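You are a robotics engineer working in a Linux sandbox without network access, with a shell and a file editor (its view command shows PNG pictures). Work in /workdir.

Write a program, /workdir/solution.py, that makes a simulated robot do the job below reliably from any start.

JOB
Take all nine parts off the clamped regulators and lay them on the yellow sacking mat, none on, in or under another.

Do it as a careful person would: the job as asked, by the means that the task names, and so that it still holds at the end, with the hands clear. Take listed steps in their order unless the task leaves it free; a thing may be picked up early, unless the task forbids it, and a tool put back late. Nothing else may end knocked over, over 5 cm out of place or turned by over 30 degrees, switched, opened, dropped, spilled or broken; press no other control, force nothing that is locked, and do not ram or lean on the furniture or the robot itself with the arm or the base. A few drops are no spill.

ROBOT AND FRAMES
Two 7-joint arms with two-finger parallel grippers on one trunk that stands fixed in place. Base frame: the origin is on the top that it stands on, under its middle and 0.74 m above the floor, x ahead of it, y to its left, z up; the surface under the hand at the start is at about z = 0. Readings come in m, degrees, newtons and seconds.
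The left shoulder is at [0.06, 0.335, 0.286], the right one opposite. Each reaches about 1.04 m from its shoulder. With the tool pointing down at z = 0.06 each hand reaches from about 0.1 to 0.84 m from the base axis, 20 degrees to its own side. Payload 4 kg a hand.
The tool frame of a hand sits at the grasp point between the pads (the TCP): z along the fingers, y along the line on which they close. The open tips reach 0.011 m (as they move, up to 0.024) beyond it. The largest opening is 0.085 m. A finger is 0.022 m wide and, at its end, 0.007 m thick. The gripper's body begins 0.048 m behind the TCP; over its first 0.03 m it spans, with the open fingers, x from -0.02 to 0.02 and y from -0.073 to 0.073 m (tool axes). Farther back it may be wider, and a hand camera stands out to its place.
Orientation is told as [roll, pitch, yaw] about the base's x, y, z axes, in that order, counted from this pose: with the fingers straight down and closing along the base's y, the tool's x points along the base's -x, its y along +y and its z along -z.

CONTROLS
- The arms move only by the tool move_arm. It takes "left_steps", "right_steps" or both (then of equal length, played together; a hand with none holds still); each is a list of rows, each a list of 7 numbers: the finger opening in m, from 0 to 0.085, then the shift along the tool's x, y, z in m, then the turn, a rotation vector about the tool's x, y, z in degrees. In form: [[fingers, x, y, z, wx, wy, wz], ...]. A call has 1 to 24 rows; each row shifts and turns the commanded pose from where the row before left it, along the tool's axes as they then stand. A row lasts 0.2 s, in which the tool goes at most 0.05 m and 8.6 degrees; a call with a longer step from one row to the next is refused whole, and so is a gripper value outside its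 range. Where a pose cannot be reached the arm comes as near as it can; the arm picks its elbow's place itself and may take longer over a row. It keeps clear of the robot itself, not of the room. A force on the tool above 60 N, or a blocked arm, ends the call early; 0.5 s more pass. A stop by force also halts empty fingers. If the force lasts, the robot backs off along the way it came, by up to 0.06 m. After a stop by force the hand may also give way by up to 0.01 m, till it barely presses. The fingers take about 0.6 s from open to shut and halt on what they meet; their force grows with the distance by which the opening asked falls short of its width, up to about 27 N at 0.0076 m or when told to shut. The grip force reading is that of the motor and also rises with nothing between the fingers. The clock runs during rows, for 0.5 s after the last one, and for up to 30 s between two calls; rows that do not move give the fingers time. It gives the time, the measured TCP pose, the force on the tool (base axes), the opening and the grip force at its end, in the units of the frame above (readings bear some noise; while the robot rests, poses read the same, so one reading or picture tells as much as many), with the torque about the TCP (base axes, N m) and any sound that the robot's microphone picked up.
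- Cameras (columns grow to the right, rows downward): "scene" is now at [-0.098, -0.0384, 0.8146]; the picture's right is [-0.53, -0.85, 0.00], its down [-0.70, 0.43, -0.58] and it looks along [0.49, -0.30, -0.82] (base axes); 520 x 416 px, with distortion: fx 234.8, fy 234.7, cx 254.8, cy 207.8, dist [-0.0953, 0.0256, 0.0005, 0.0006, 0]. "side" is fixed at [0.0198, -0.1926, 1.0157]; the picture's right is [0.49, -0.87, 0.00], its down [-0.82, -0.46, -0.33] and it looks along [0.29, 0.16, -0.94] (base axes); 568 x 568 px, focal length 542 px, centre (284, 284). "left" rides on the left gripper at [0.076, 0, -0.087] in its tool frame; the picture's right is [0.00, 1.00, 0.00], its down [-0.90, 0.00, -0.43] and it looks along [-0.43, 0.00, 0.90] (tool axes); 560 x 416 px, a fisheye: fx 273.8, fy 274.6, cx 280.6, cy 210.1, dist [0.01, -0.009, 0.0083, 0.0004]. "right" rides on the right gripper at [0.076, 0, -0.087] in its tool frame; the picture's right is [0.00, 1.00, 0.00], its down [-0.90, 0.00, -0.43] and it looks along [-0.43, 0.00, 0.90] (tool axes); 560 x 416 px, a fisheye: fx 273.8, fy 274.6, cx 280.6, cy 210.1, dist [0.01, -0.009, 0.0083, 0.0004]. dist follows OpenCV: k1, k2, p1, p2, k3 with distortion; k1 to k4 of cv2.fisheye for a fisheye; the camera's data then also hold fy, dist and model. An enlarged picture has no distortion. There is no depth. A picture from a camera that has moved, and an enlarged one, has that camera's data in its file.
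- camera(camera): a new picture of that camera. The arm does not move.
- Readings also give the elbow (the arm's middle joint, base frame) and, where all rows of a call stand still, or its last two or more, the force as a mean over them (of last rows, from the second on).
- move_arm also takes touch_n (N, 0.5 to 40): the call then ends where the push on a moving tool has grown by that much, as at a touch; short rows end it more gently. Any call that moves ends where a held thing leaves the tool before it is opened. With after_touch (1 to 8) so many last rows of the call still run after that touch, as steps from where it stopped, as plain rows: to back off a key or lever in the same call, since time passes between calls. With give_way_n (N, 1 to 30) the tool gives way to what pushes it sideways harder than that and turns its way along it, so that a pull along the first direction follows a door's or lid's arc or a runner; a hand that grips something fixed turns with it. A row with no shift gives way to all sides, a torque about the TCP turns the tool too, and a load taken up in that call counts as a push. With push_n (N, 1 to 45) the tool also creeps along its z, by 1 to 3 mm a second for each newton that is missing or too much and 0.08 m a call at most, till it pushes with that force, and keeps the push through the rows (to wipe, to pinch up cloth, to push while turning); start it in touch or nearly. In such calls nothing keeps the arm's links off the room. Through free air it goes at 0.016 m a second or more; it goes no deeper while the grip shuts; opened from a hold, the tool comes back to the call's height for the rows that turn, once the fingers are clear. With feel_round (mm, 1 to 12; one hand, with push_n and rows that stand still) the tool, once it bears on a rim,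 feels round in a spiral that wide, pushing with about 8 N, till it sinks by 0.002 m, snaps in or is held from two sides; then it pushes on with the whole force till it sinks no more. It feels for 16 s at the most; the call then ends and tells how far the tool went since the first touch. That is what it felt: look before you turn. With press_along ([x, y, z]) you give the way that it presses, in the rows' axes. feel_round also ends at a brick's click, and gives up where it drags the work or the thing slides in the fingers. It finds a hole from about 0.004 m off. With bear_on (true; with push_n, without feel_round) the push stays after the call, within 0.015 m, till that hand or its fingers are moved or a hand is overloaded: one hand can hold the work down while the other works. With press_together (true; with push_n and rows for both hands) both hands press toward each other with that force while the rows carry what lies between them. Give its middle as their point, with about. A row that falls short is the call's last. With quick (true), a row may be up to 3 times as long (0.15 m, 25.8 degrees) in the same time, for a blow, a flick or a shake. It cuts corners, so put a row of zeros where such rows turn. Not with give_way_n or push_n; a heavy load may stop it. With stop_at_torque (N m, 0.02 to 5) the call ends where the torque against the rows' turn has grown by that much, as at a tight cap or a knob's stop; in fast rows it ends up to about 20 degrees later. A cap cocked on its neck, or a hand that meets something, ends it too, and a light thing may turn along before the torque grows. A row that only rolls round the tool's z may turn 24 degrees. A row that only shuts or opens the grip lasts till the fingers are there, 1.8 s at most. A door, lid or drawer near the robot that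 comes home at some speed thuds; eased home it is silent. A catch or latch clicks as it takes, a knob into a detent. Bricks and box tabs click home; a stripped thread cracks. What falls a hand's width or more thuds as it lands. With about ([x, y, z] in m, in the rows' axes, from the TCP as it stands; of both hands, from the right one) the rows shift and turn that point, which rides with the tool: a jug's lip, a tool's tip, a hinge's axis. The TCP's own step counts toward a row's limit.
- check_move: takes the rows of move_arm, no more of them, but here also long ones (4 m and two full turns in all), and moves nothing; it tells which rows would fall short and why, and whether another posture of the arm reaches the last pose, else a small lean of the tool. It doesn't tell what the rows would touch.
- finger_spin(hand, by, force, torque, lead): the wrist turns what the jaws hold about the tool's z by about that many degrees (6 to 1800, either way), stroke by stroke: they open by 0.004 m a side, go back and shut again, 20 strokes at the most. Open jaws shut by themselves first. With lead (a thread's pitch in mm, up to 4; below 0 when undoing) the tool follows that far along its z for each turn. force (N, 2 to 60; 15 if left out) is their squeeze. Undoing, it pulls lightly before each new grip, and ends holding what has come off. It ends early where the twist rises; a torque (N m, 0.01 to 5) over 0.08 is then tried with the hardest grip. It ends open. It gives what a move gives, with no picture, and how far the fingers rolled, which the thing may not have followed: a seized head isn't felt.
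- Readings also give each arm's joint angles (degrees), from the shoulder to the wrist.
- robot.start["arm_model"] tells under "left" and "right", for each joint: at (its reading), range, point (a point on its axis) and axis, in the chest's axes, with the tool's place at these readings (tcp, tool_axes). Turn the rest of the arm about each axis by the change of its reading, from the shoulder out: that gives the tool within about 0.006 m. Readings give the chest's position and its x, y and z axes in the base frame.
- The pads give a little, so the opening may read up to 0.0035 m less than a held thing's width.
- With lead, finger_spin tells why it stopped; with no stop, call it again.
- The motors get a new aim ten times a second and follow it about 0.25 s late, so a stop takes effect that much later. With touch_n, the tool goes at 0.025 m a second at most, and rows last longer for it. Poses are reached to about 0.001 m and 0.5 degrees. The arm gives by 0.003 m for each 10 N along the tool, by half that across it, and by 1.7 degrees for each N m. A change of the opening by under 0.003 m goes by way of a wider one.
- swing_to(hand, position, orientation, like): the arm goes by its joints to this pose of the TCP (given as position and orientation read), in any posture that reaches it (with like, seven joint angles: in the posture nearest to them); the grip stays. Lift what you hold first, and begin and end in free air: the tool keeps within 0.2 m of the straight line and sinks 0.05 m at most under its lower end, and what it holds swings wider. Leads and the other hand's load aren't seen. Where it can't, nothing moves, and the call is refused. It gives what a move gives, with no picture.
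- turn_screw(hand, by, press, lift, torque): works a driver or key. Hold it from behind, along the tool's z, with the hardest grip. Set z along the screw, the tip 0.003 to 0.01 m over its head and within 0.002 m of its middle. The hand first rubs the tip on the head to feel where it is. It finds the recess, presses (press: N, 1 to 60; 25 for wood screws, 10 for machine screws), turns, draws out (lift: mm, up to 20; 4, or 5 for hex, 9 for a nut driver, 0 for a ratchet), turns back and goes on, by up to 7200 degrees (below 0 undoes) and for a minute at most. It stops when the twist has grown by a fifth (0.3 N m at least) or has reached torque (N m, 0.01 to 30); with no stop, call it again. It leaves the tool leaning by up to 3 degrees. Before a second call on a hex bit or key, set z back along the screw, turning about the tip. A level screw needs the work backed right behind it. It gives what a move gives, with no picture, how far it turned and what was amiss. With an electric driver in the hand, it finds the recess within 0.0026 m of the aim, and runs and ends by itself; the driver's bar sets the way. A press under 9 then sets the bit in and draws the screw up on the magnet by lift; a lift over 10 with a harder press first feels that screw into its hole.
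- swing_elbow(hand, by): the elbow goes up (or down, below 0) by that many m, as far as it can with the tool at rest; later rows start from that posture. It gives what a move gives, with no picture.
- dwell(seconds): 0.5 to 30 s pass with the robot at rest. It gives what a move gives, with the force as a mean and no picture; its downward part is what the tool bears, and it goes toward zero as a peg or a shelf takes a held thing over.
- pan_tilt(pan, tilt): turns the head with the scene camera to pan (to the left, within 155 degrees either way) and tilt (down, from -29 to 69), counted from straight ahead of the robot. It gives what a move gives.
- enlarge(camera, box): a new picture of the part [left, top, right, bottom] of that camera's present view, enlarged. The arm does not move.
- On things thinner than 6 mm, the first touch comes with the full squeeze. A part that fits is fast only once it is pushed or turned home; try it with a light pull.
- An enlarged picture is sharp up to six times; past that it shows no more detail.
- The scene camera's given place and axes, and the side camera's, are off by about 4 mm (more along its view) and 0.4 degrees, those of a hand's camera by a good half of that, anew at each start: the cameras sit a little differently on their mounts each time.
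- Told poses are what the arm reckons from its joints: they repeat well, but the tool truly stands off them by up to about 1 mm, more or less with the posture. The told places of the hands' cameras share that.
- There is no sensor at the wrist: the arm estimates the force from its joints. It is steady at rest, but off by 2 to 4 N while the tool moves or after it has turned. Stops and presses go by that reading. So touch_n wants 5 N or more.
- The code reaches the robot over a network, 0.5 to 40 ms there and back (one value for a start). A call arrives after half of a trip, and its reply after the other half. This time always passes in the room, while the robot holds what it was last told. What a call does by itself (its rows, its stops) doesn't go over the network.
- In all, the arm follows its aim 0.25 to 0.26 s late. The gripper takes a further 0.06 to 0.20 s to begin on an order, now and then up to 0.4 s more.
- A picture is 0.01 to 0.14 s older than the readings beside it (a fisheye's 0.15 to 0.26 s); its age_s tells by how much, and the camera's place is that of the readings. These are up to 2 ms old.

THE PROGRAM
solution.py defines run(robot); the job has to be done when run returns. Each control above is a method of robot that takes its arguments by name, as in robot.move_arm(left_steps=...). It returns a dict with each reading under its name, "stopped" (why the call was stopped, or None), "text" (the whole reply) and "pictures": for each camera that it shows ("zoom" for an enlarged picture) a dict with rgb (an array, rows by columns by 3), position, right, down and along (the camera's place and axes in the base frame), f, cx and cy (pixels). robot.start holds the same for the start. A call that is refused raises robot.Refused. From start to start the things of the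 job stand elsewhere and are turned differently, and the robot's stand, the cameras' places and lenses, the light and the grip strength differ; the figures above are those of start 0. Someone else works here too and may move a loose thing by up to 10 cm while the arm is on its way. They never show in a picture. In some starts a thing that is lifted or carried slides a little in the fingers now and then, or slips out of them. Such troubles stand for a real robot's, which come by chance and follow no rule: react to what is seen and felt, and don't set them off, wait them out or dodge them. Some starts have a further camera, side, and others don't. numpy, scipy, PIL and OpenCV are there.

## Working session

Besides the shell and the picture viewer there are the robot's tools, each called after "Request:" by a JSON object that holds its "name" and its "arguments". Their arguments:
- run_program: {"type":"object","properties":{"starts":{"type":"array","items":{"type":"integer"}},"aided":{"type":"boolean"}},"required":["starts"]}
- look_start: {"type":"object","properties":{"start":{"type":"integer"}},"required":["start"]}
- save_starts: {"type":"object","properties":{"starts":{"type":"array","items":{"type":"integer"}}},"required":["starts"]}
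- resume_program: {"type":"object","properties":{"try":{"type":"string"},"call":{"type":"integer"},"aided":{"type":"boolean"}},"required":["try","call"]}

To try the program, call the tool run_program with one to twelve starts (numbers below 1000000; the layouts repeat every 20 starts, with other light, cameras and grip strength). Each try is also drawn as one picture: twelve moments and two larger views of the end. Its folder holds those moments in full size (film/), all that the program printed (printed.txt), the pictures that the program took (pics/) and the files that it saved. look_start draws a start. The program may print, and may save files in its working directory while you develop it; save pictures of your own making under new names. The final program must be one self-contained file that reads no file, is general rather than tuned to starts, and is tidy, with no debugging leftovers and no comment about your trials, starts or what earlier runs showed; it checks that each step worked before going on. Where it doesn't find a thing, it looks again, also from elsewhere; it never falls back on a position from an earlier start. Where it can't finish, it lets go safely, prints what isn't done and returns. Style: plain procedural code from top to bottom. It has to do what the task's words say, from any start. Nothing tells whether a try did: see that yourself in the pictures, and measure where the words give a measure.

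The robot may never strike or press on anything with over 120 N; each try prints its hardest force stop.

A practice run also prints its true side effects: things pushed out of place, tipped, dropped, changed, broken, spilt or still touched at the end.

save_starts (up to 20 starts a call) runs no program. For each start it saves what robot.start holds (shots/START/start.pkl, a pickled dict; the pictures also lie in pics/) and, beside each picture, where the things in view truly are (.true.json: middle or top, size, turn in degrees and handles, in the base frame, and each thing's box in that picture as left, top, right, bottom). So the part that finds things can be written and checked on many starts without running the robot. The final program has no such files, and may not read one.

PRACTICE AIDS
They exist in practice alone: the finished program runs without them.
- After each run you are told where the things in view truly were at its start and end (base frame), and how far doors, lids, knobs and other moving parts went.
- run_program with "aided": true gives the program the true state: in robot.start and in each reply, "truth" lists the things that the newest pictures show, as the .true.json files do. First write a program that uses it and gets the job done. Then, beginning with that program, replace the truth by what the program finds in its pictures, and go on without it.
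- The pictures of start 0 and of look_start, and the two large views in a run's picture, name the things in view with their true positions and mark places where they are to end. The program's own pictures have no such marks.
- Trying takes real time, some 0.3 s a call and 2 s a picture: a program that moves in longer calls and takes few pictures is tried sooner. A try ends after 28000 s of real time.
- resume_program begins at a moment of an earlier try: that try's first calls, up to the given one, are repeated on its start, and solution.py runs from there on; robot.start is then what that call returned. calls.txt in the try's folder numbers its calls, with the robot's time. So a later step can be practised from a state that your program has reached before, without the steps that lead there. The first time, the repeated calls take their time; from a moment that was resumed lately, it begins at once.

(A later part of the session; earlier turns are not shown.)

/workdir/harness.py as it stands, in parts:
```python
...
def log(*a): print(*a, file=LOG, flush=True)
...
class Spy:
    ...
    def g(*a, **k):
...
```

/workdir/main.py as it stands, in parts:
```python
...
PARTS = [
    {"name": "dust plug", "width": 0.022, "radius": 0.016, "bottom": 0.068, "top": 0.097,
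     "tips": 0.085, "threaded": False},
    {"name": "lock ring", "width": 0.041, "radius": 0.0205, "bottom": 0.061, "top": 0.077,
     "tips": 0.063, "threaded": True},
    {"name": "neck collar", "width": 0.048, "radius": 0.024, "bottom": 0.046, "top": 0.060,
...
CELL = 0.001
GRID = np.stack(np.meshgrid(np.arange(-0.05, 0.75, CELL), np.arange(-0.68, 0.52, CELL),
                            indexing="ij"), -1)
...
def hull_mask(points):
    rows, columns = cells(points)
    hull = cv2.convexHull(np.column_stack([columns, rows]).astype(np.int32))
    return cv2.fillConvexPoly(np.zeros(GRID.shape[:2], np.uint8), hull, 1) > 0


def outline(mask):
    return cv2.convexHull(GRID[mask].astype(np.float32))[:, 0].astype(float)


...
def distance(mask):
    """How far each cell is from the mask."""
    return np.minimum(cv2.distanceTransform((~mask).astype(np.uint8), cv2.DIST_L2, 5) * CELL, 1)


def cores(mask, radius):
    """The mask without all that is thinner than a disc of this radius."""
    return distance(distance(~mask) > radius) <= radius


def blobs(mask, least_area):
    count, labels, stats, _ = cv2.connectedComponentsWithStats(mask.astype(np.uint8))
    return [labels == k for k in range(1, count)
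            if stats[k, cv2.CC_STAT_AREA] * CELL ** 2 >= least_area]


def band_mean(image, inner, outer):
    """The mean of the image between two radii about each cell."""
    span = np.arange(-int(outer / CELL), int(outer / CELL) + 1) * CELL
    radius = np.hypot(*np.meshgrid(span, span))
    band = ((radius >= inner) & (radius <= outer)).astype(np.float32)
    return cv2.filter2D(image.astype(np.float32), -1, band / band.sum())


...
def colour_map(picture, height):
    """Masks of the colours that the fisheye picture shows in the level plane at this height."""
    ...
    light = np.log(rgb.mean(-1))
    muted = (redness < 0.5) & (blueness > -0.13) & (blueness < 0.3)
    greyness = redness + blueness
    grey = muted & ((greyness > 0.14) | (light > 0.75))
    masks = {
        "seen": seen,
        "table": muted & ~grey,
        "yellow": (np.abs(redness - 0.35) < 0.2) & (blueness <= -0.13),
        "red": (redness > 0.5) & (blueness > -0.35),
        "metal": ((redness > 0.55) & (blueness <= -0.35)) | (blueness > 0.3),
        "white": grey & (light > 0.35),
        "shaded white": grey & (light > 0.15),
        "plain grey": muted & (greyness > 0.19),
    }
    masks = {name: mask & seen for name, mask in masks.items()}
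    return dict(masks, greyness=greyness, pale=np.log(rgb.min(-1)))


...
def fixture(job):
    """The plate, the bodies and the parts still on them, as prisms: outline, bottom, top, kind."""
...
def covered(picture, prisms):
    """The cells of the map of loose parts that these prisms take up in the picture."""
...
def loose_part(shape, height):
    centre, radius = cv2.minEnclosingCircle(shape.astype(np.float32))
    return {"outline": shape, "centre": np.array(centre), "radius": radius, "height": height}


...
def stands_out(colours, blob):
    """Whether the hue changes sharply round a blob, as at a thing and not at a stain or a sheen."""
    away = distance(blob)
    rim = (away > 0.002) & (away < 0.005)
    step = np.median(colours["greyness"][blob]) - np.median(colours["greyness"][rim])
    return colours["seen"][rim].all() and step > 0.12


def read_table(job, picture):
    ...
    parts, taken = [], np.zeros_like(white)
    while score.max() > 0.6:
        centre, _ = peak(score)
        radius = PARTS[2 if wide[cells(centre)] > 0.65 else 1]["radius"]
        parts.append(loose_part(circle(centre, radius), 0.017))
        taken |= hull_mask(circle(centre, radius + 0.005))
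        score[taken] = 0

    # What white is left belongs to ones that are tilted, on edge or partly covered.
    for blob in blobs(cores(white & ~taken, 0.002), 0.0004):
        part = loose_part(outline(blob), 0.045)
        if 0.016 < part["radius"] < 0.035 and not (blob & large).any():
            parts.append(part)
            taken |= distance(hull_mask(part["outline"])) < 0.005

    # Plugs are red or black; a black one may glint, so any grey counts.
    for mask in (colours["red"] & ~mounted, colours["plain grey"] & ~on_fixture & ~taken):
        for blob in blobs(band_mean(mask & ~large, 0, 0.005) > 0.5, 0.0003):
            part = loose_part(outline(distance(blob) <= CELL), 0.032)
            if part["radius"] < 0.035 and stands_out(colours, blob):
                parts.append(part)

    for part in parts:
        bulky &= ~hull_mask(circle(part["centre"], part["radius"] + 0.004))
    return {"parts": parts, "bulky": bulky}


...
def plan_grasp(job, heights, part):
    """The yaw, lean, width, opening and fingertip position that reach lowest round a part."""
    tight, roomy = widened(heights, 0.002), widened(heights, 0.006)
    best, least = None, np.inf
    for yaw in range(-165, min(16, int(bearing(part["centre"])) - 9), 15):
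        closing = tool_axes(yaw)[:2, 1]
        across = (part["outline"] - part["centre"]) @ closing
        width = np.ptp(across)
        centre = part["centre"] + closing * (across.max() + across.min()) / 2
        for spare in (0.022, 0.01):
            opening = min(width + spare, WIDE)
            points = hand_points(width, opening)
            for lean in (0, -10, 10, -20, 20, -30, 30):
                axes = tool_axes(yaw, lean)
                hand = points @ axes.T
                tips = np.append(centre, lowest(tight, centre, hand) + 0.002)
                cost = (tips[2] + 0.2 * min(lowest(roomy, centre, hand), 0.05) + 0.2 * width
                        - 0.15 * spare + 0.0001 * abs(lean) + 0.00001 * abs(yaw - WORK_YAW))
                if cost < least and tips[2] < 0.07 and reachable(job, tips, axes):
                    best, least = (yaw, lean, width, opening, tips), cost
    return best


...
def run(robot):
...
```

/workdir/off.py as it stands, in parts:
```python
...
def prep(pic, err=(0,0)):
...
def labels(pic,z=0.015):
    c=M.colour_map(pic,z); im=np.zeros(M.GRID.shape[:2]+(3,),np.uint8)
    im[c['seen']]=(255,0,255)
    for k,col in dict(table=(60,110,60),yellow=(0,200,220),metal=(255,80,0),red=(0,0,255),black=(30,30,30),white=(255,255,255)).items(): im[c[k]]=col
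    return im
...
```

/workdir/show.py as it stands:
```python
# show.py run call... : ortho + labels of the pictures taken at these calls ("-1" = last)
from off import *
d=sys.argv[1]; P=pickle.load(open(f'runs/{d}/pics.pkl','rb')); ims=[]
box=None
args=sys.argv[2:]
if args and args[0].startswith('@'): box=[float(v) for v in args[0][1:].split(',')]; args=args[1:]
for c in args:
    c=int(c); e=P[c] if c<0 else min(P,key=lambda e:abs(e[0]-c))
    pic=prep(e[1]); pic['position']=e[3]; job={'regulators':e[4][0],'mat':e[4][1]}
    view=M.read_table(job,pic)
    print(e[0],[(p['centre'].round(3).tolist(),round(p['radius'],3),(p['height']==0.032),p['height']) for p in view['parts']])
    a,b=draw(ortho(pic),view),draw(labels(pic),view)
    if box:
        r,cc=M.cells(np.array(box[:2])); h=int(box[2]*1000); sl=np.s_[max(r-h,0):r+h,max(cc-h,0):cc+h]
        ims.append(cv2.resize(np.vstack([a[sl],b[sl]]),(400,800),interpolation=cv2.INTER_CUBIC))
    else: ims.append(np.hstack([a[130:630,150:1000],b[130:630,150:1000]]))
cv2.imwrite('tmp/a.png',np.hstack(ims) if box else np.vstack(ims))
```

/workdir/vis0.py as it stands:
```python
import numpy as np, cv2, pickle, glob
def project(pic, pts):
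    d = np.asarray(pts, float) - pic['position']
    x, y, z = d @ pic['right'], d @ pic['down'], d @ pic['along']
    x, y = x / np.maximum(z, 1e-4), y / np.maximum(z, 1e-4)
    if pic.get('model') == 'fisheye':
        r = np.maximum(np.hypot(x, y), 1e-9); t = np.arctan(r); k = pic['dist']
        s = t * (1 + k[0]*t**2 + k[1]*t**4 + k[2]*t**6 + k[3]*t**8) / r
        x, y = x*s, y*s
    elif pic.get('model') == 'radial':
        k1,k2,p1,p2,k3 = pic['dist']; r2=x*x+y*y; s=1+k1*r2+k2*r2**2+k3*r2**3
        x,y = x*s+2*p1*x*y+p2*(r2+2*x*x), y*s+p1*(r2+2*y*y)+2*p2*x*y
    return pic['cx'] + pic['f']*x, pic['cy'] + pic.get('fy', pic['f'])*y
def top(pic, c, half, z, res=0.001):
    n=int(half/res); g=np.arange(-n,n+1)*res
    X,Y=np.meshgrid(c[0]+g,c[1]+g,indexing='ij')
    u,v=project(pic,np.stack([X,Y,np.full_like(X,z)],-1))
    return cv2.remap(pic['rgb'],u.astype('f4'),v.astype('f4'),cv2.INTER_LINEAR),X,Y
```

```bash
cd /workdir && sed -i "s/dict(table=(60,110,60),yellow=(0,200,220),metal=(255,80,0),red=(0,0,255),black=(30,30,30),white=(255,255,255)).items()/{'table':(60,110,60),'yellow':(0,200,220),'metal':(255,80,0),'red':(0,0,255),'plain grey':(30,30,30),'white':(255,255,255)}.items()/" off.py
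cat > multi.py <<'E'
# multi.py run:call:x,y,half ... -> tmp/a.png
import sys,subprocess,cv2,numpy as np
ims=[]
for a in sys.argv[1:]:
    r,c,b=a.split(':'); subprocess.run(['python','show.py',r,'@'+b,c]); ims.append(cv2.resize(cv2.imread('tmp/a.png'),(300,600)))
cv2.imwrite('tmp/a.png',np.hstack(ims))
E
python multi.py 014_start104:56:0.421,-0.105,0.08 018_start145:169:0.507,-0.147,0.08 018_start151:84:0.547,-0.182,0.08 018_start152:72:0.42,-0.19,0.13 018_start153:98:0.471,0.28,0.08 018_start100:205:0.326,-0.409,0.06
```

```text
56 [([0.421, -0.105], 0.021, True, 0.032)]
169 [([0.546, -0.328], 0.018, True, 0.032), ([0.507, -0.147], 0.024, True, 0.032)]
84 [([0.548, -0.524], 0.018, True, 0.032), ([0.547, -0.182], 0.02, True, 0.032)]
72 [([0.419, -0.113], 0.022, True, 0.032), ([0.429, -0.272], 0.016, True, 0.032)]
98 [([0.418, -0.272], 0.025, True, 0.032), ([0.48, 0.274], 0.019, True, 0.032), ([0.337, -0.151], 0.017, True, 0.032), ([0.471, 0.28], 0.014, True, 0.032)]
205 [([0.412, -0.352], 0.021, False, 0.017), ([0.317, -0.381], 0.022, False, 0.045), ([0.424, -0.403], 0.017, True, 0.032), ([0.379, -0.402], 0.015, True, 0.032)]
```

View /workdir/tmp/a.png

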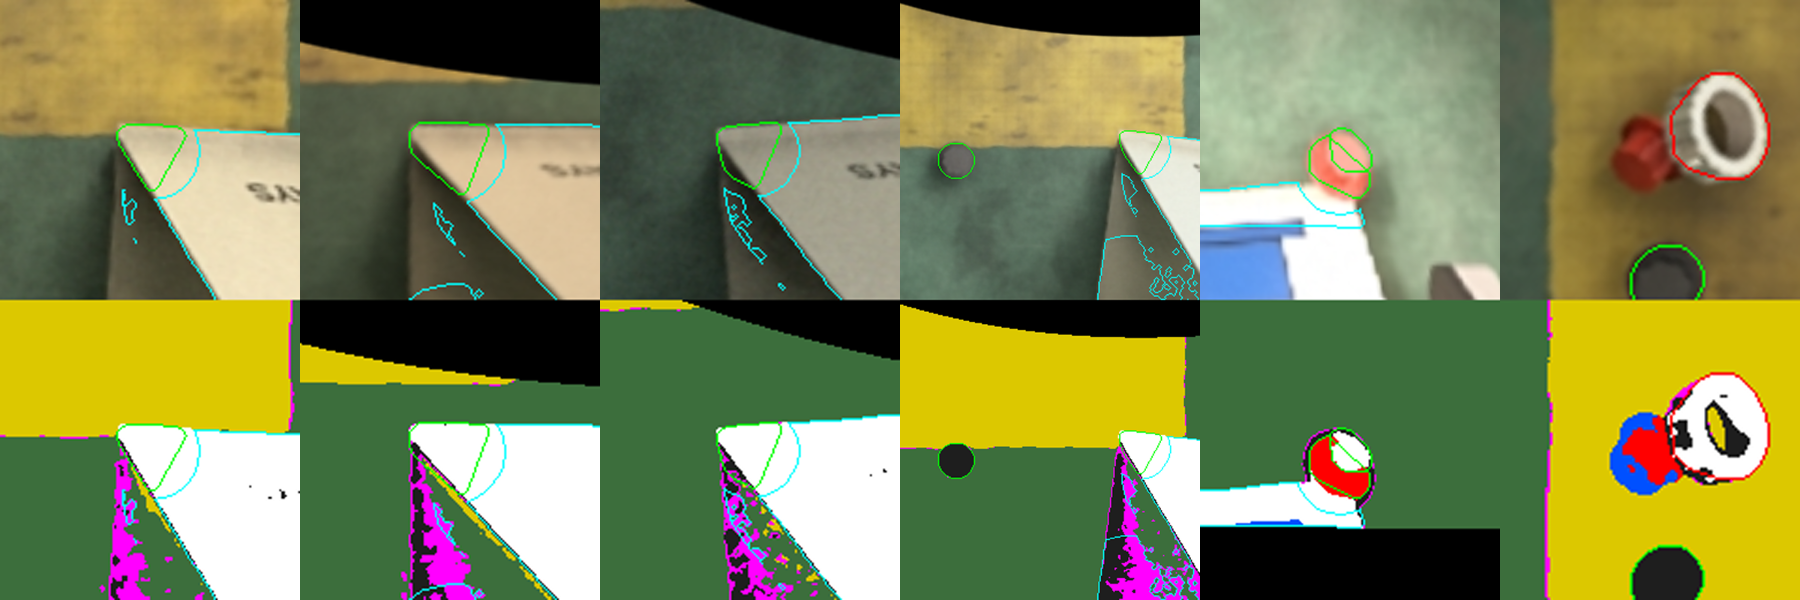

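```bash
cd /workdir && cat > t9.py <<'E'
import glob,pickle,numpy as np,cv2
from off import *
# redness/blueness of the fixture's bodies and of red plugs
def vals(pic,z):
    u,v=project(pic,np.dstack([M.GRID,np.full(M.GRID.shape[:2],z)]))
    rgb=cv2.remap(pic['rgb'],u.astype('f4'),v.astype('f4'),cv2.INTER_LINEAR,borderMode=cv2.BORDER_REPLICATE)
    return np.log(rgb[...,0]/rgb[...,1]),np.log(rgb[...,2]/rgb[...,1])
for d in sorted(glob.glob('runs/018_*')+glob.glob('runs/013_*')):
    P=pickle.load(open(d+'/pics.pkl','rb'))
    e=P[-1]; pic=prep(e[1]); pic['position']=e[3]; job={'regulators':e[4][0],'mat':e[4][1]}
    c=M.colour_map(pic,0.015); r,b=vals(pic,0.015)
    fx=M.covered(pic,M.fixture(job))
    out=d[5:]
    for name,m in (('fix',M.cores(fx&c['seen']&(r>0.5),0.002)),('off',M.cores(~fx&c['seen']&(r>0.55),0.002)),('mat',M.cores(M.hull_mask(job['mat']),0.01)&(b<-0.13)&(r<0.7))):
        if m.sum()>20: out+=f" | {name} n{m.sum()} r{np.percentile(r[m],[5,50,99]).round(2)} b{np.percentile(b[m],[5,50,95]).round(2)}"
    print(out)
E
python t9.py
```

```text
013_start1 | fix n4417 r[0.52 0.67 0.93] b[-2.16 -1.   -0.43] | off n1997 r[0.61 1.2  1.44] b[-0.55 -0.26 -0.14] | mat n61287 r[0.27 0.33 0.42] b[-0.63 -0.49 -0.25]
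013_start12 | fix n4848 r[0.52 0.67 0.87] b[-2.02 -1.05 -0.4 ] | off n1932 r[0.61 1.11 1.49] b[-0.44 -0.15 -0.05] | mat n61982 r[0.27 0.34 0.41] b[-0.62 -0.46 -0.24]
013_start16 | fix n3833 r[0.52 0.65 0.99] b[-1.67 -0.79 -0.32] | off n493 r[0.57 0.93 1.37] b[-0.69 -0.5  -0.21] | mat n59279 r[0.3  0.35 0.56] b[-0.66 -0.5  -0.21]
013_start3 | fix n4260 r[0.52 0.66 0.84] b[-2.   -1.09 -0.46] | off n1724 r[0.61 0.99 1.32] b[-0.41 -0.13  0.02] | mat n61436 r[0.27 0.33 0.41] b[-0.58 -0.46 -0.23]
013_start4 | fix n5047 r[0.52 0.66 0.93] b[-1.81 -0.9  -0.35] | off n1886 r[0.6  1.15 1.34] b[-0.44 -0.2  -0.09] | mat n61794 r[0.28 0.33 0.41] b[-0.59 -0.44 -0.22]
013_start8 | fix n4523 r[0.53 0.67 0.92] b[-1.79 -0.9  -0.36] | off n1891 r[0.6  1.14 1.37] b[-0.48 -0.2  -0.07] | mat n61078 r[0.26 0.34 0.42] b[-0.65 -0.48 -0.23]
018_start100 | fix n4548 r[0.53 0.67 0.96] b[-1.89 -0.88 -0.35] | off n1804 r[0.6  1.08 1.38] b[-0.57 -0.2  -0.04] | mat n59950 r[0.27 0.35 0.42] b[-0.61 -0.45 -0.22]
018_start120 | fix n2521 r[0.52 0.66 0.82] b[-2.13 -1.13 -0.61] | off n1834 r[0.6  0.87 1.24] b[-0.27 -0.06 -0.01] | mat n61828 r[0.15 0.31 0.41] b[-0.52 -0.39 -0.2 ]
018_start132 | fix n4449 r[0.52 0.65 0.84] b[-1.97 -1.03 -0.41] | off n1860 r[0.6  1.04 1.39] b[-0.42 -0.13 -0.04] | mat n59986 r[0.26 0.32 0.42] b[-0.59 -0.44 -0.22]
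018_start136 | fix n4602 r[0.52 0.67 0.85] b[-1.81 -0.97 -0.36] | off n1935 r[0.61 1.17 1.49] b[-0.47 -0.19 -0.09] | mat n60268 r[0.28 0.34 0.42] b[-0.61 -0.44 -0.22]
018_start140 | fix n2763 r[0.51 0.61 0.95] b[-1.64 -0.88 -0.47] | off n67 r[0.57 0.69 0.87] b[-0.57 -0.51 -0.47] | mat n55554 r[0.26 0.34 0.52] b[-0.59 -0.5  -0.19]
018_start144 | fix n4279 r[0.52 0.61 0.76] b[-1.86 -1.   -0.44] | off n1997 r[0.6  1.09 1.45] b[-0.42 -0.16 -0.01] | mat n61280 r[0.28 0.34 0.44] b[-0.57 -0.43 -0.2 ]
018_start145 | fix n4799 r[0.52 0.67 0.84] b[-2.11 -1.08 -0.37] | off n1992 r[0.6  1.15 1.42] b[-0.54 -0.25 -0.1 ] | mat n60438 r[0.27 0.34 0.43] b[-0.63 -0.48 -0.24]
018_start151 | fix n4836 r[0.52 0.68 0.85] b[-2.26 -1.14 -0.35] | off n1862 r[0.6  1.16 1.42] b[-0.49 -0.2  -0.04] | mat n60530 r[0.29 0.35 0.42] b[-0.6  -0.44 -0.22]
018_start152 | fix n3464 r[0.52 0.66 0.87] b[-1.96 -1.02 -0.57] | off n1708 r[0.58 0.79 1.21] b[-0.27 -0.03  0.05] | mat n60560 r[0.21 0.32 0.4 ] b[-0.57 -0.4  -0.21]
018_start153 | fix n1670 r[0.51 0.63 0.88] b[-2.05 -1.2  -0.49] | off n1863 r[0.6  1.17 1.45] b[-0.49 -0.23 -0.12] | mat n61733 r[0.25 0.32 0.4 ] b[-0.61 -0.46 -0.23]
```

```bash
cd /workdir && python - <<'E'
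s=open('main.py').read()
s=s.replace('''        "red": (redness > 0.5) & (blueness > -0.35),
        "metal": ((redness > 0.55) & (blueness <= -0.35)) | (blueness > 0.3),
''','''        "red": (redness > 0.5) & (greyness > 0.15),
        "metal": ((redness > 0.55) & (greyness <= 0.15)) | (blueness > 0.3),
''')
s=s.replace('''    # What white is left belongs to ones that are tilted, on edge or partly covered.
    for blob in blobs(cores(white & ~taken, 0.002), 0.0004):
        part = loose_part(outline(blob), 0.045)
        if 0.016 < part["radius"] < 0.035 and not (blob & large).any():
            parts.append(part)
            taken |= distance(hull_mask(part["outline"])) < 0.005

    # Plugs are red or black; a black one may glint, so any grey counts.
    for mask in (colours["red"] & ~mounted, colours["plain grey"] & ~on_fixture & ~taken):
        for blob in blobs(band_mean(mask & ~large, 0, 0.005) > 0.5, 0.0003):
            part = loose_part(outline(distance(blob) <= CELL), 0.032)
            if part["radius"] < 0.035 and stands_out(colours, blob):
                parts.append(part)
''','''    # What white is left belongs to a bulky thing, or to ones that are tilted or partly covered.
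    for blob in blobs(cores(white & ~taken, 0.002), 0.0004):
        part = loose_part(outline(blob), 0.045)
        if (blob & large).any():
            taken |= distance(blob) < 0.003
        elif 0.016 < part["radius"] < 0.035:
            parts.append(part)
            taken |= distance(hull_mask(part["outline"])) < 0.005

    # Plugs are red or black; a black one may glint, so any grey counts.
    for colour in ("red", "plain grey"):
        mask = colours[colour] & ~large & ~(mounted if colour == "red" else on_fixture | taken)
        for blob in blobs(band_mean(mask, 0, 0.005) > 0.5, 0.0003):
            part = loose_part(outline(distance(blob) <= CELL), 0.032)
            if part["radius"] < 0.035 and stands_out(colours, blob):
                parts.append(part)
                taken |= hull_mask(part["outline"])
''')
open('main.py','w').write(s)
E
python t8.py main '013_*' '018_*' '014_*'
```

```text
parts 1281 miss 0 false 2
014_start100 43 FALSE [0.149 0.404] r 0.017 h 0.045 off 0.23
018_start100 194 FALSE [0.151 0.403] r 0.018 h 0.045 off 0.23
```

```bash
cd /workdir && cat t7.py | head -40
```

```text
# start pictures of many starts: montage + perception checks on both hand cameras
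from off import *
import json,glob
ids=[int(a) for a in sys.argv[1:]] or list(range(120,180)); ims=[]
for i in ids:
    s=pickle.load(open(f'shots/{i}/start.pkl','rb'))
    T=[t for f in glob.glob(f'shots/{i}/pics/*.true.json') for t in json.load(open(f))['things']]
    regs=sorted({tuple(t['centre'][:2]) for t in T if 'collar' in t['name']},key=lambda p:p[1]); regs=[np.array(r) for r in regs]
    mt=np.array([t for t in T if 'mat' in t['name']][0]['top'][:2])
    job={'regulators':[{'place':r,'parts':list(M.PARTS)} for r in regs]}; notes=[]
    for cam in ('right','left'):
        pic=prep(s['pictures'][cam]); view=M.read_table(job,pic)
        near=[(p['centre'].round(2).tolist(),(p['height']==0.032)) for p in view['parts']]
        if near: notes.append((cam,'false',near))
        if cam=='right':
            mat=M.find_mat(pic); box=np.r_[mat.min(0)-mt,mat.max(0)-mt] if mat is not None else None
            if box is None or np.abs(box[1:]-[-0.144,0.134,0.144]).max()>0.01: notes.append(('mat',None if box is None else box.round(3).tolist()))
            b=view['bulky']&M.hull_mask(mt+np.array([[-.13,-.14],[-.13,.14],[.08,.14],[.08,-.14]]))
            if b.any(): notes.append(('bulky on mat',int(b.sum())))
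        else:
            st=M.find_stacks(pic); vis=[r for r in regs if M.colour_map(pic,0.065)['seen'][M.cells(M.circle(r,0.035))].all()]
            miss=[r.tolist() for r in vis if not any(np.linalg.norm(r-q)<0.02 for q in st)]
            extra=[q.round(3).tolist() for q in st if min(np.linalg.norm(r-q) for r in regs)>0.02]
            if miss or extra: notes.append(('stacks',len(vis),miss,extra))
    if notes: print(i,notes,flush=True)
    im=cv2.resize(s['pictures']['right']['rgb'][:270,40:,::-1],(195,101),interpolation=cv2.INTER_AREA); cv2.putText(im,str(i),(2,14),0,0.5,(255,255,255)); ims.append(im)
while len(ims)%8: ims.append(ims[0]*0)
cv2.imwrite('tmp/a.png',np.vstack([np.hstack(ims[i:i+8]) for i in range(0,len(ims),8)]))
```

```bash
cd /workdir && python t7.py 2>&1 | tail -20; python lint.py
```

```text
142 [('stacks', 0, [], [[0.287, -0.014]])]
151 [('stacks', 0, [], [[0.309, 0.028]])]
177 [('stacks', 0, [], [[0.236, 0.034]])]
unused blobs least_area
unused blobs labels
unused blobs stats
unused covered eye
unused covered shape
unused search tried
unused globals set()
```

```bash
cd /workdir && for d in runs/013_*; do echo $d; tail -3 $d/printed.txt; done; cat lg.py
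```

```text
runs/013_start1
A neck collar slipped from the fingers.
Done: all 9 parts lie apart on the mat.
{'elbow': -0.343, 'calls': 376, 'force': 8.442748367682173, 'warn': 12, 'swing_elbow': 12, 'drops': 6, 'search': 6, 'fetch': 6} time 818.4
runs/013_start12
A neck collar slipped from the fingers.
Done: all 9 parts lie apart on the mat.
{'elbow': -0.4099, 'calls': 411, 'force': 6.30317380372777, 'fetch': 7, 'warn': 12, 'swing_elbow': 12, 'drops': 7, 'search': 6} time 893.6
runs/013_start16
A neck collar slipped from the fingers.
Not done: only 8 of 9 parts were seen lying apart on the mat.
{'elbow': -0.4749, 'calls': 993, 'force': 5.475399528801529, 'warn': 20, 'swing_elbow': 20, 'swing_to': 1, 'drops': 6, 'search': 28, 'fetch': 23} time 1571.1
runs/013_start3
A neck collar slipped from the fingers.
Done: all 9 parts lie apart on the mat.
{'elbow': -0.3587, 'calls': 776, 'force': 8.141867107733951, 'warn': 17, 'swing_elbow': 17, 'drops': 7, 'fetch': 24, 'search': 28} time 1302.6
runs/013_start4
A lock ring slipped from the fingers.
Done: all 9 parts lie apart on the mat.
{'elbow': -0.3451, 'calls': 291, 'force': 6.211280061307813, 'warn': 9, 'swing_elbow': 9, 'drops': 4, 'search': 2, 'fetch': 3} time 684.6
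runs/013_start8
A neck collar slipped from the fingers.
Done: all 9 parts lie apart on the mat.
{'elbow': -0.441, 'calls': 416, 'force': 14.744490496453242, 'warn': 16, 'swing_elbow': 16, 'drops': 8, 'fetch': 8, 'swing_to': 1, 'search': 5} time 930.2
# lg.py run : drops, where the part lay, grasps and outcomes
import re,sys,ast
seen=set(); call=0; lastT=[]
for l in open(f'runs/{sys.argv[1]}/log.txt'):
    m=re.match(r'\s+(\d+) ',l)
    if m: call=int(m[1])
    if l.startswith('   truth'):
        T=ast.literal_eval(l[9:]); new=[t for t in T if not any(t[0]==s[0] and max(abs(a-b) for a,b in zip(t[1],s[1]))<0.004 for s in seen)]
        for t in new: seen.add((t[0],tuple(t[1])))
        if new: print(call,'  T',new)
    elif l.startswith(('!!','<< plan_grasp','>> fetch','<< put_in','<< search None')): print(call,re.sub(r"'(centre|radius|height|plug)': ",'',l.strip())[:150])
    elif l.startswith('<< lay_on_mat False') or l.startswith('<< loosen False'): print(call,l.strip())
```

```bash
cd /workdir && python lg.py 013_start16 | head -50; grep -n "<< survey" runs/013_start16/log.txt; head -5 runs/013_start16/calls.txt; python - <<'E'
import pickle,numpy as np
P=pickle.load(open('runs/013_start16/pics.pkl','rb'))
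for e in P:
    if e[4] and e[4][0]: print(e[0],[len(g['parts']) for g in e[4][0]],end='; ')
E
```

```text
34 << put_in_order 0
43 !! drop at [ 0.427 -0.397  0.057] width 0.022
45 << lay_on_mat False
58   T [('red plug', [0.404, -0.422, 0.015], 110)]
58 << put_in_order 1
76   T [('black plug', [0.366, -0.401, 0.015], 0)]
76 << put_in_order 2
99   T [('red plug', [0.431, -0.382, 0.015], 0)]
99 << put_in_order 3
109 !! drop at [ 0.275 -0.083  0.12 ] width 0.0408
111 << lay_on_mat False
123   T [('white ring', [0.243, -0.627, 0.021], 90)]
139 >> fetch [{[0.2355, -0.6309], 0.0197, 0.045, False}]
143 << plan_grasp None
163 >> fetch [{[0.235, -0.6304], 0.0204, 0.045, False}]
167 << plan_grasp None
187 >> fetch [{[0.2355, -0.6305], 0.0201, 0.045, False}]
191 << plan_grasp None
230 << search None
230 << put_in_order 3
240 !! drop at [0.303 0.015 0.121] width 0.0408
242 << lay_on_mat False
256   T [('white ring', [0.395, 0.009, 0.008], 180)]
260 >> fetch [{[0.3938, 0.0079], 0.0206, 0.017, False}]
263 << plan_grasp [-30, 0, 0.041, 0.063, [0.3945, 0.0085, 0.002]]
299 >> fetch [{[0.235, -0.6307], 0.0197, 0.045, False}]
303 << plan_grasp None
323 >> fetch [{[0.2355, -0.6306], 0.0204, 0.045, False}]
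327 << plan_grasp None
347 >> fetch [{[0.235, -0.6308], 0.0196, 0.045, False}]
351 << plan_grasp None
390 << search None
390 << put_in_order 4
400 !! drop at [0.303 0.114 0.121] width 0.0404
402 << lay_on_mat False
419 >> fetch [{[0.3748, 0.1091], 0.0206, 0.017, False}]
422 << plan_grasp [-30, 0, 0.041, 0.063, [0.3745, 0.1098, 0.002]]
437 >> fetch [{[0.375, 0.1095], 0.0206, 0.017, False}]
440 << plan_grasp [-30, 0, 0.041, 0.063, [0.3745, 0.1097, 0.002]]
475 >> fetch [{[0.2355, -0.631], 0.0196, 0.045, False}]
479 << plan_grasp None
499 >> fetch [{[0.235, -0.6302], 0.0202, 0.045, False}]
503 << plan_grasp None
523 >> fetch [{[0.2345, -0.6307], 0.0199, 0.045, False}]
527 << plan_grasp None
565 << search None
565 << put_in_order 5
600 >> fetch [{[0.2355, -0.6297], 0.0208, 0.045, False}]
604 << plan_grasp None
624 >> fetch [{[0.2355, -0.6309], 0.0197, 0.045, False}]
38:<< survey [[0.2756, -0.0836], [0.2751, 0.0144], [0.2751, 0.1129]] err [-0.0021, -0.0024] [0.199, -0.458] [0.47, -0.166]
1 1.2 s move_arm
2 3.3 s move_arm
3 5.0 s move_arm
4 6.5 s swing_elbow
5 7.4 s move_arm
35 [3, 3, 3]; 59 [2, 3, 3]; 77 [2, 2, 3]; 100 [2, 2, 2]; 124 [1, 2, 2]; 128 [1, 2, 2]; 131 [1, 2, 2]; 135 [1, 2, 2]; 140 [1, 2, 2]; 144 [1, 2, 2]; 148 [1, 2, 2]; 152 [1, 2, 2]; 155 [1, 2, 2]; 159 [1, 2, 2]; 164 [1, 2, 2]; 168 [1, 2, 2]; 172 [1, 2, 2]; 176 [1, 2, 2]; 179 [1, 2, 2]; 183 [1, 2, 2]; 188 [1, 2, 2]; 192 [1, 2, 2]; 196 [1, 2, 2]; 200 [1, 2, 2]; 203 [1, 2, 2]; 207 [1, 2, 2]; 212 [1, 2, 2]; 216 [1, 2, 2]; 220 [1, 2, 2]; 224 [1, 2, 2]; 228 [1, 2, 2]; 231 [1, 2, 2]; 257 [1, 1, 2]; 261 [1, 1, 2]; 264 [1, 1, 2]; 282 [1, 1, 2]; 286 [1, 1, 2]; 290 [1, 1, 2]; 295 [1, 1, 2]; 300 [1, 1, 2]; 304 [1, 1, 2]; 308 [1, 1, 2]; 312 [1, 1, 2]; 315 [1, 1, 2]; 319 [1, 1, 2]; 324 [1, 1, 2]; 328 [1, 1, 2]; 332 [1, 1, 2];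 336 [1, 1, 2]; 339 [1, 1, 2]; 343 [1, 1, 2]; 348 [1, 1, 2]; 352 [1, 1, 2]; 356 [1, 1, 2]; 360 [1, 1, 2]; 363 [1, 1, 2]; 367 [1, 1, 2]; 372 [1, 1, 2]; 376 [1, 1, 2]; 380 [1, 1, 2]; 384 [1, 1, 2]; 388 [1, 1, 2]; 391 [1, 1, 2]; 416 [1, 1, 1]; 420 [1, 1, 1]; 423 [1, 1, 1]; 434 [1, 1, 1]; 438 [1, 1, 1]; 441 [1, 1, 1]; 459 [1, 1, 1]; 463 [1, 1, 1]; 466 [1, 1, 1]; 471 [1, 1, 1]; 476 [1, 1, 1]; 480 [1, 1, 1]; 484 [1, 1, 1]; 488 [1, 1, 1]; 491 [1, 1, 1]; 495 [1, 1, 1]; 500 [1, 1, 1]; 504 [1, 1, 1]; 508 [1, 1, 1]; 512 [1, 1, 1]; 515 [1, 1, 1]; 519 [1, 1, 1]; 524 [1, 1, 1]; 528 [1, 1, 1]; 532 [1, 1, 1]; 536 [1, 1, 1]; 539 [1, 1, 1]; 543 [1, 1, 1]; 548 [1, 1, 1]; 552 [1, 1, 1]; 555 [1, 1, 1]; 559 [1, 1, 1]; 563 [1, 1, 1]; 566 [1, 1, 1]; 584 [0, 1, 1]; 588 [0, 1, 1]; 592 [0, 1, 1]; 596 [0, 1, 1]; 601 [0, 1, 1]; 605 [0, 1, 1]; 609 [0, 1, 1]; 613 [0, 1, 1]; 616 [0, 1, 1]; 620 [0, 1, 1]; 625 [0, 1, 1]; 629 [0, 1, 1]; 633 [0, 1, 1]; 637 [0, 1, 1]; 640 [0, 1, 1]; 644 [0, 1, 1]; 649 [0, 1, 1]; 653 [0, 1, 1]; 657 [0, 1, 1]; 661 [0, 1, 1]; 664 [0, 1, 1]; 668 [0, 1, 1]; 673 [0, 1, 1]; 677 [0, 1, 1]; 681 [0, 1, 1]; 685 [0, 1, 1]; 689 [0, 1, 1]; 692 [0, 1, 1]; 713 [0, 0, 1]; 717 [0, 0, 1]; 720 [0, 0, 1]; 735 [0, 0, 1]; 739 [0, 0, 1]; 742 [0, 0, 1]; 747 [0, 0, 1]; 752 [0, 0, 1]; 756 [0, 0, 1]; 760 [0, 0, 1]; 764 [0, 0, 1]; 767 [0, 0, 1]; 771 [0, 0, 1]; 776 [0, 0, 1]; 780 [0, 0, 1]; 784 [0, 0, 1]; 788 [0, 0, 1]; 791 [0, 0, 1]; 795 [0, 0, 1]; 800 [0, 0, 1]; 804 [0, 0, 1]; 808 [0, 0, 1]; 812 [0, 0, 1]; 815 [0, 0, 1]; 819 [0, 0, 1]; 824 [0, 0, 1]; 828 [0, 0, 1]; 831 [0, 0, 1]; 835 [0, 0, 1]; 839 [0, 0, 1]; 842 [0, 0, 1]; 869 [0, 0, 0]; 872 [0, 0, 0]; 886 [0, 0, 0]; 890 [0, 0, 0]; 893 [0, 0, 0]; 897 [0, 0, 0]; 902 [0, 0, 0]; 906 [0, 0, 0]; 910 [0, 0, 0]; 914 [0, 0, 0]; 917 [0, 0, 0]; 921 [0, 0, 0];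 926 [0, 0, 0]; 930 [0, 0, 0]; 934 [0, 0, 0]; 938 [0, 0, 0]; 941 [0, 0, 0]; 945 [0, 0, 0]; 950 [0, 0, 0]; 954 [0, 0, 0]; 958 [0, 0, 0]; 962 [0, 0, 0]; 965 [0, 0, 0]; 969 [0, 0, 0]; 974 [0, 0, 0]; 978 [0, 0, 0]; 982 [0, 0, 0]; 986 [0, 0, 0]; 990 [0, 0, 0]; 993 [0, 0, 0]; 
```

```bash
cd /workdir && cat > inject.py <<'E'

# ================= practice only: go on from the middle of an earlier try =================
def park_left_arm(job): pass
def survey(job):
    job['camera_error'] = np.array([-0.0021, -0.0024])
    job['mat'] = np.array([[0.199, -0.458], [0.47, -0.458], [0.47, -0.166], [0.199, -0.166]])
    job['regulators'] = [dict(place=np.array(p), parts=PARTS[3 - n:]) for p, n in zip([[0.2756, -0.0836], [0.2751, 0.0144], [0.2751, 0.1129]], [1, 2, 2])]
def take_off(*a): pass
E
cat main.py harness.py inject.py > solution.py; sed -n 120,126p runs/013_start16/calls.txt
```

```text
120 264.6 s move_arm
121 265.9 s move_arm
122 267.7 s move_arm
123 268.7 s dwell
124 268.7 s camera
125 270.9 s move_arm
126 272.9 s move_arm
```

Request:
{"name": "resume_program", "arguments": {"try": "013_start16", "call": 124, "aided": true}}

```text
start 16: the program ran to its end; ended at 463 s after 162 calls; force stops 0; side effects: none; picture: runs/019_start16/film.png
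truly, at the start (base frame, m): yellow sacking mat top [0.335, -0.31, 0.0], turned -90.0 degrees; cream neck collar middle [0.275, 0.113, 0.053], turned -90.0 degrees; cream neck collar middle [0.275, 0.015, 0.053], turned -90.0 degrees; cream neck collar middle [0.275, -0.083, 0.053], turned -90.0 degrees; white lock ring middle [0.275, 0.113, 0.069], turned -90.0 degrees; white lock ring middle [0.275, 0.015, 0.069], turned -90.0 degrees; white lock ring middle [0.275, -0.083, 0.069], turned -90.0 degrees; red dust plug middle [0.275, 0.113, 0.083], turned -90.0 degrees; black dust plug middle [0.275, 0.015, 0.083], turned -90.0 degrees; red dust plug middle [0.275, -0.083, 0.083], turned -90.0 degrees; clamped regulators middle [0.275, 0.015, 0.04], turned -90.0 degrees; stripping chart middle [0.596, -0.078, 0.132], turned -90.0 degrees
truly, at the end (base frame, m): yellow sacking mat top [0.335, -0.31, 0.0], turned -90.0 degrees; cream neck collar middle [0.275, 0.113, 0.053], turned -90.0 degrees; cream neck collar middle [0.275, 0.015, 0.053], turned -90.0 degrees; cream neck collar middle [0.275, -0.083, 0.053], turned -90.0 degrees; white lock ring middle [0.275, 0.113, 0.069], turned -90.0 degrees; white lock ring middle [0.275, 0.015, 0.069], turned -90.0 degrees; white lock ring middle [0.297, -0.409, 0.021], turned -106.0 degrees; red dust plug middle [0.431, -0.382, 0.015], turned -90.0 degrees; black dust plug middle [0.366, -0.401, 0.015], turned -90.0 degrees; red dust plug middle [0.404, -0.422, 0.015], turned -8.0 degrees; stripping chart middle [0.596, -0.078, 0.132], turned -90.0 degrees; clamped regulators middle [0.275, 0.015, 0.04], turned -90.0 degrees
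Not done: the neck collar is still on regulator 1.
Not done: the lock ring is still on regulator 2.
Not done: the neck collar is still on regulator 2.
Not done: the lock ring is still on regulator 3.
Not done: the neck collar is still on regulator 3.
Not done: 4 of 9 parts were last seen lying apart on the mat.
{'elbow': -0.339, 'calls': 162, 'force': 4.323193264243457, 'search': 5, 'fetch': 4, 'warn': 1, 'swing_elbow': 1} time 463.4
```

```bash
cd /workdir && python lg.py 019_start16 | head -40
```

```text
2   T [('white ring', [0.243, -0.627, 0.021], 90), ('red plug', [0.431, -0.382, 0.015], 0), ('black plug', [0.366, -0.401, 0.015], 0), ('red plug', [0.404, -0.422, 0.015], 110)]
18 >> fetch [{[0.236, -0.6385], 0.0279, 0.045}]
21 << plan_grasp None
40 >> fetch [{[0.236, -0.6375], 0.0281, 0.045}]
43 << plan_grasp None
62 >> fetch [{[0.2355, -0.638], 0.0275, 0.045}]
65 << plan_grasp None
103 << search None
103 << put_in_order 3
123 >> fetch [{[0.2365, -0.6395], 0.029, 0.045}]
126 << plan_grasp [-105, -30, 0.0293, 0.0393, [0.2377, -0.6309, 0.0075]]
141   T [('white ring', [0.297, -0.409, 0.021], 90)]
141 << put_in_order 4
143 << put_in_order 4
145 << put_in_order 4
147 << put_in_order 4
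149 << put_in_order 4
151 << put_in_order 4
153 << put_in_order 4
155 << put_in_order 4
157 << put_in_order 4
159 << put_in_order 4
161 << put_in_order 4
```

View /workdir/runs/019_start16/film.png

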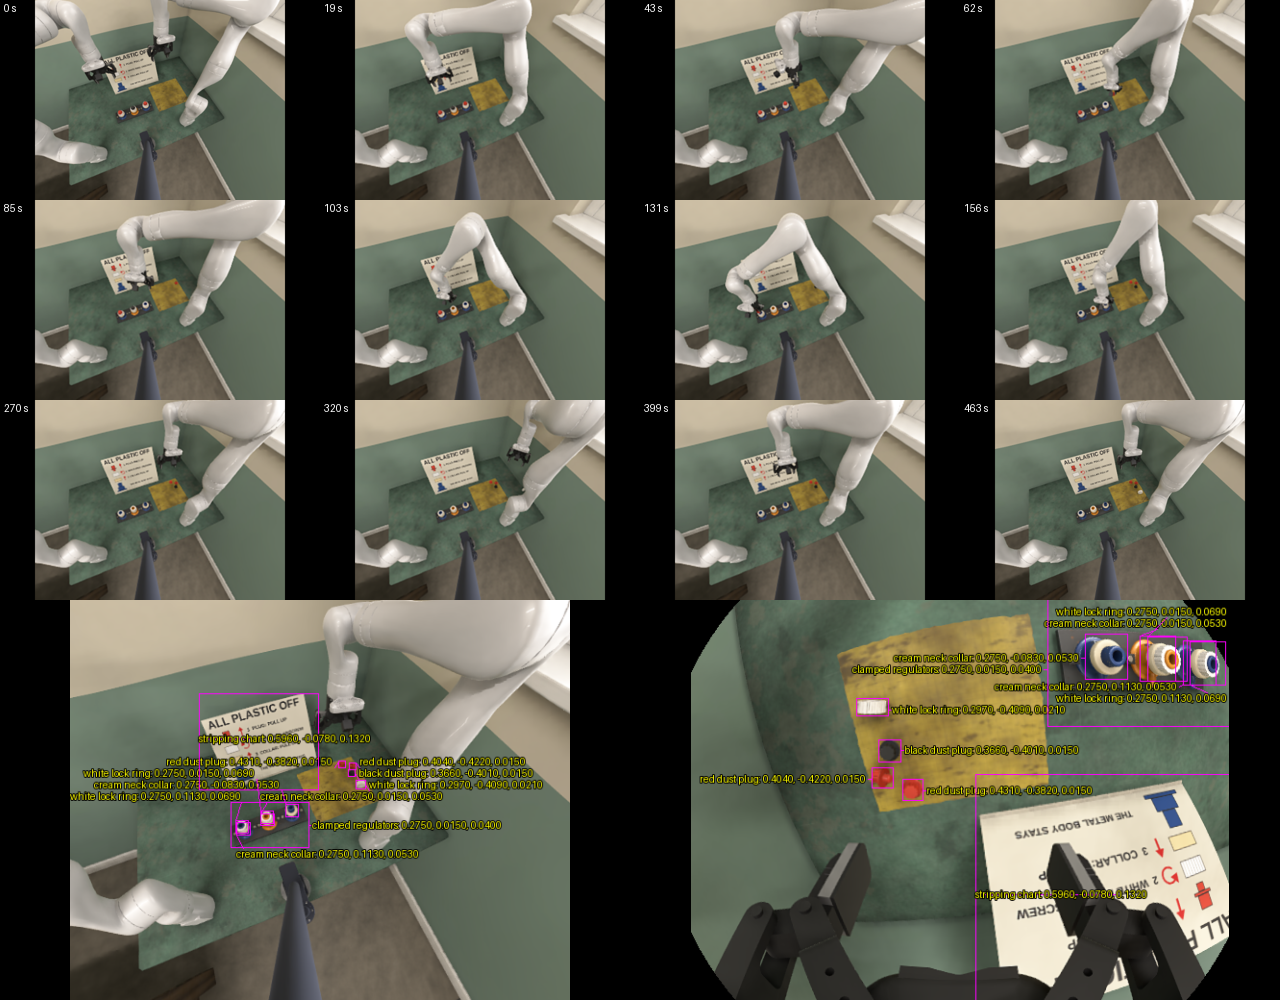

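```bash
cd /workdir && sed -i 's/for lean in (0, -10, 10, -20, 20, -30, 30):/for lean in range(-40, 41, 10):/' main.py && cat main.py harness.py inject.py > solution.py
```

```text
(no output)
```

Request:
{"name": "resume_program", "arguments": {"try": "013_start16", "call": 124, "aided": true}}

```text
start 16: the program ran to its end; ended at 392 s after 103 calls; force stops 0; side effects: none; picture: runs/020_start16/film.png
truly, at the start (base frame, m): yellow sacking mat top [0.335, -0.31, 0.0], turned -90.0 degrees; cream neck collar middle [0.275, 0.113, 0.053], turned -90.0 degrees; cream neck collar middle [0.275, 0.015, 0.053], turned -90.0 degrees; cream neck collar middle [0.275, -0.083, 0.053], turned -90.0 degrees; white lock ring middle [0.275, 0.113, 0.069], turned -90.0 degrees; white lock ring middle [0.275, 0.015, 0.069], turned -90.0 degrees; white lock ring middle [0.275, -0.083, 0.069], turned -90.0 degrees; red dust plug middle [0.275, 0.113, 0.083], turned -90.0 degrees; black dust plug middle [0.275, 0.015, 0.083], turned -90.0 degrees; red dust plug middle [0.275, -0.083, 0.083], turned -90.0 degrees; clamped regulators middle [0.275, 0.015, 0.04], turned -90.0 degrees; stripping chart middle [0.596, -0.078, 0.132], turned -90.0 degrees
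truly, at the end (base frame, m): yellow sacking mat top [0.335, -0.31, 0.0], turned -90.0 degrees; cream neck collar middle [0.275, 0.113, 0.053], turned -90.0 degrees; cream neck collar middle [0.275, 0.015, 0.053], turned -90.0 degrees; cream neck collar middle [0.275, -0.083, 0.053], turned -90.0 degrees; white lock ring middle [0.275, 0.113, 0.069], turned -90.0 degrees; white lock ring middle [0.275, 0.015, 0.069], turned -90.0 degrees; white lock ring middle [0.301, -0.39, 0.021], turned -104.0 degrees; red dust plug middle [0.431, -0.382, 0.015], turned -90.0 degrees; black dust plug middle [0.366, -0.401, 0.015], turned -90.0 degrees; red dust plug middle [0.404, -0.422, 0.015], turned -8.0 degrees; stripping chart middle [0.596, -0.078, 0.132], turned -90.0 degrees; clamped regulators middle [0.275, 0.015, 0.04], turned -90.0 degrees
Not done: the neck collar is still on regulator 1.
Not done: the lock ring is still on regulator 2.
Not done: the neck collar is still on regulator 2.
Not done: the lock ring is still on regulator 3.
Not done: the neck collar is still on regulator 3.
Not done: 4 of 9 parts were last seen lying apart on the mat.
{'elbow': -0.3628, 'calls': 103, 'force': 5.317894320123332, 'search': 3, 'fetch': 3} time 392.2
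```

```bash
cd /workdir && python lg.py 020_start16 | head -16; grep -n -A22 "<< plan_grasp \[" runs/020_start16/log.txt | cut -c1-230 | head -30; python show.py 020_start16 @0.236,-0.63,0.05 21 43 65
```

```text
2   T [('white ring', [0.243, -0.627, 0.021], 90), ('red plug', [0.431, -0.382, 0.015], 0), ('black plug', [0.366, -0.401, 0.015], 0), ('red plug', [0.404, -0.422, 0.015], 110)]
18 >> fetch [{[0.2365, -0.638], 0.0285, 0.045}]
21 << plan_grasp None
40 >> fetch [{[0.236, -0.638], 0.0276, 0.045}]
43 << plan_grasp None
62 >> fetch [{[0.236, -0.639], 0.0284, 0.045}]
65 << plan_grasp [-105, -30, 0.0267, 0.0367, [0.2367, -0.6313, 0.0075]]
80   T [('white ring', [0.301, -0.39, 0.021], 90)]
80 << put_in_order 4
82 << put_in_order 4
84 << put_in_order 4
86 << put_in_order 4
88 << put_in_order 4
90 << put_in_order 4
92 << put_in_order 4
94 << put_in_order 4
99:<< plan_grasp [-105, -30, 0.0267, 0.0367, [0.2367, -0.6313, 0.0075]]
100-<< free_slots [[[0.298, -0.404], '[..]'], [[0.382, -0.352], '[..]'], [[0.33, -0.364], '[..]']]
101-    67 move_arm {'right_steps': 8} t346.2 p[0.2988, -0.6199, 0.3002] o[0.2, -29.9, -105.3] F[1.0, -1.0, -0.1] w0.0364 g0.0 E-0.342 J[-13, 4, 15, 112, 32, 61, 88]  
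102-    68 move_arm {'right_steps': 5} t348.5 p[0.2395, -0.6206, 0.1357] o[0.2, -30.0, -105.1] F[-0.2, 0.7, -0.6] w0.0364 g0.1 E-0.3628 J[-12, 18, 26, 138, 56, 24, 60]  
103-    69 move_arm {'right_steps': 22, 'touch_n': 7} t353.4 p[0.2394, -0.6204, 0.0274] o[-0.3, -30.4, -105.0] F[0.6, -0.8, 1.8] w0.0364 g0.1 E-0.2759 J[10, 58, 64, 143, 66, -23, 41]  
104-    70 move_arm {'right_steps': 1} t354.7 p[0.2394, -0.6204, 0.0274] o[-0.3, -30.4, -105.0] F[0.5, -0.5, 1.7] w0.016 g27.2 E-0.2759 J[10, 58, 64, 143, 66, -23, 41]  
105-<< plan_route [[0.2597, -0.5453, 0.135], [0.298, -0.404, 0.0235]]
106-    71 move_arm {'right_steps': 11} t357.5 p[0.239, -0.6193, 0.1566] o[-0.1, -30.3, -105.0] F[0.3, 0.1, 0.9] w0.016 g27.1 E-0.358 J[-12, 14, 24, 136, 51, 30, 65]  
107-    72 move_arm {'right_steps': 4} t358.8 p[0.2624, -0.5337, 0.1557] o[-0.1, -30.3, -105.0] F[0.8, -1.5, 1.3] w0.016 g26.5 E-0.3331 J[2, 13, 17, 138, 45, 39, 52]  
108-    73 move_arm {'right_steps': 10} t361.3 p[0.2633, -0.534, 0.0452] o[-0.1, -30.0, -105.1] F[-0.1, 0.3, 0.4] w0.016 g27.0 E-0.276 J[13, 40, 36, 144, 81, 8, 10]  
109-    74 move_arm {'right_steps': 6} t363.2 p[0.3009, -0.3913, 0.0447] o[-0.1, -29.9, -105.1] F[1.0, 0.3, 2.0] w0.016 g26.7 E-0.242 J[22, 36, 6, 136, 43, 32, 17]  
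110-    75 move_arm {'right_steps': 10, 'touch_n': 6} t365.4 p[0.3008, -0.3917, 0.0273] o[-0.1, -29.9, -105.1] F[0.1, -0.3, -0.1] w0.016 g26.7 E-0.228 J[23, 40, 8, 136, 45, 29, 14] stopped in row 9 (right hand): the force on the t
111-    76 move_arm {'right_steps': 1} t366.5 p[0.3007, -0.3918, 0.0273] o[-0.1, -29.9, -104.6] F[-0.4, -0.1, -0.9] w0.0284 g0.0 E-0.227 J[24, 40, 8, 136, 46, 28, 14]  
112-<< lay_on_mat True
113-<< fetch None
114-    77 move_arm {'right_steps': 3} t367.6 p[0.2997, -0.3909, 0.1403] o[0.1, -29.7, -104.6] F[0.7, -0.6, -1.7] w0.0284 g0.0 E-0.2942 J[17, 19, 0, 132, 33, 51, 32]  
115-    78 move_arm {'right_steps': 5} t369.3 p[0.3165, -0.3911, 0.2994] o[0.0, -30.0, -105.0] F[-1.6, -0.6, -2.3] w0.0852 g0.0 E-0.3281 J[15, 4, -1, 112, 26, 82, 51]  
116-    79 move_arm {'right_steps': 13} t372.4 p[0.3681, -0.2951, 0.2996] o[-0.1, -0.1, -9.9] F[-2.2, -3.0, -3.8] w0.0852 g0.1 E-0.333 J[11, 1, 5, 107, 0, 72, 164]  
117-    80 dwell {'seconds': 0.5} t373.4 p[0.3678, -0.2952, 0.2997] o[-0.1, -0.2, -10.0] F[-2.1, -3.3, -2.7] w0.0852 g0.0 E-0.333 J[11, 1, 5, 107, 0, 72, 164]  
118-   truth [('white ring', [0.301, -0.39, 0.021], 90), ('red plug', [0.431, -0.382, 0.015], 0), ('black plug', [0.366, -0.401, 0.015], 0), ('red plug', [0.404, -0.422, 0.015], 110)]
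119-<< read_table [([0.3008, -0.3944], 0.024, 'odd'), ([0.4037, -0.4275], 0.019, 'P'), ([0.4313, -0.3845], 0.019, 'P'), ([0.3652, -0.4031], 0.014, 'P')]
120-<< put_in_order 4
121->> put_in_order []
22 [([0.238, -0.632], 0.023, False, 0.045), ([0.404, -0.422], 0.018, True, 0.032), ([0.432, -0.381], 0.019, True, 0.032), ([0.365, -0.4], 0.015, True, 0.032)]
44 [([0.238, -0.631], 0.023, False, 0.045), ([0.404, -0.422], 0.018, True, 0.032), ([0.432, -0.38], 0.019, True, 0.032), ([0.366, -0.399], 0.015, True, 0.032)]
66 [([0.237, -0.632], 0.023, False, 0.045), ([0.403, -0.422], 0.018, True, 0.032), ([0.431, -0.381], 0.019, True, 0.032), ([0.366, -0.399], 0.015, True, 0.032)]
```

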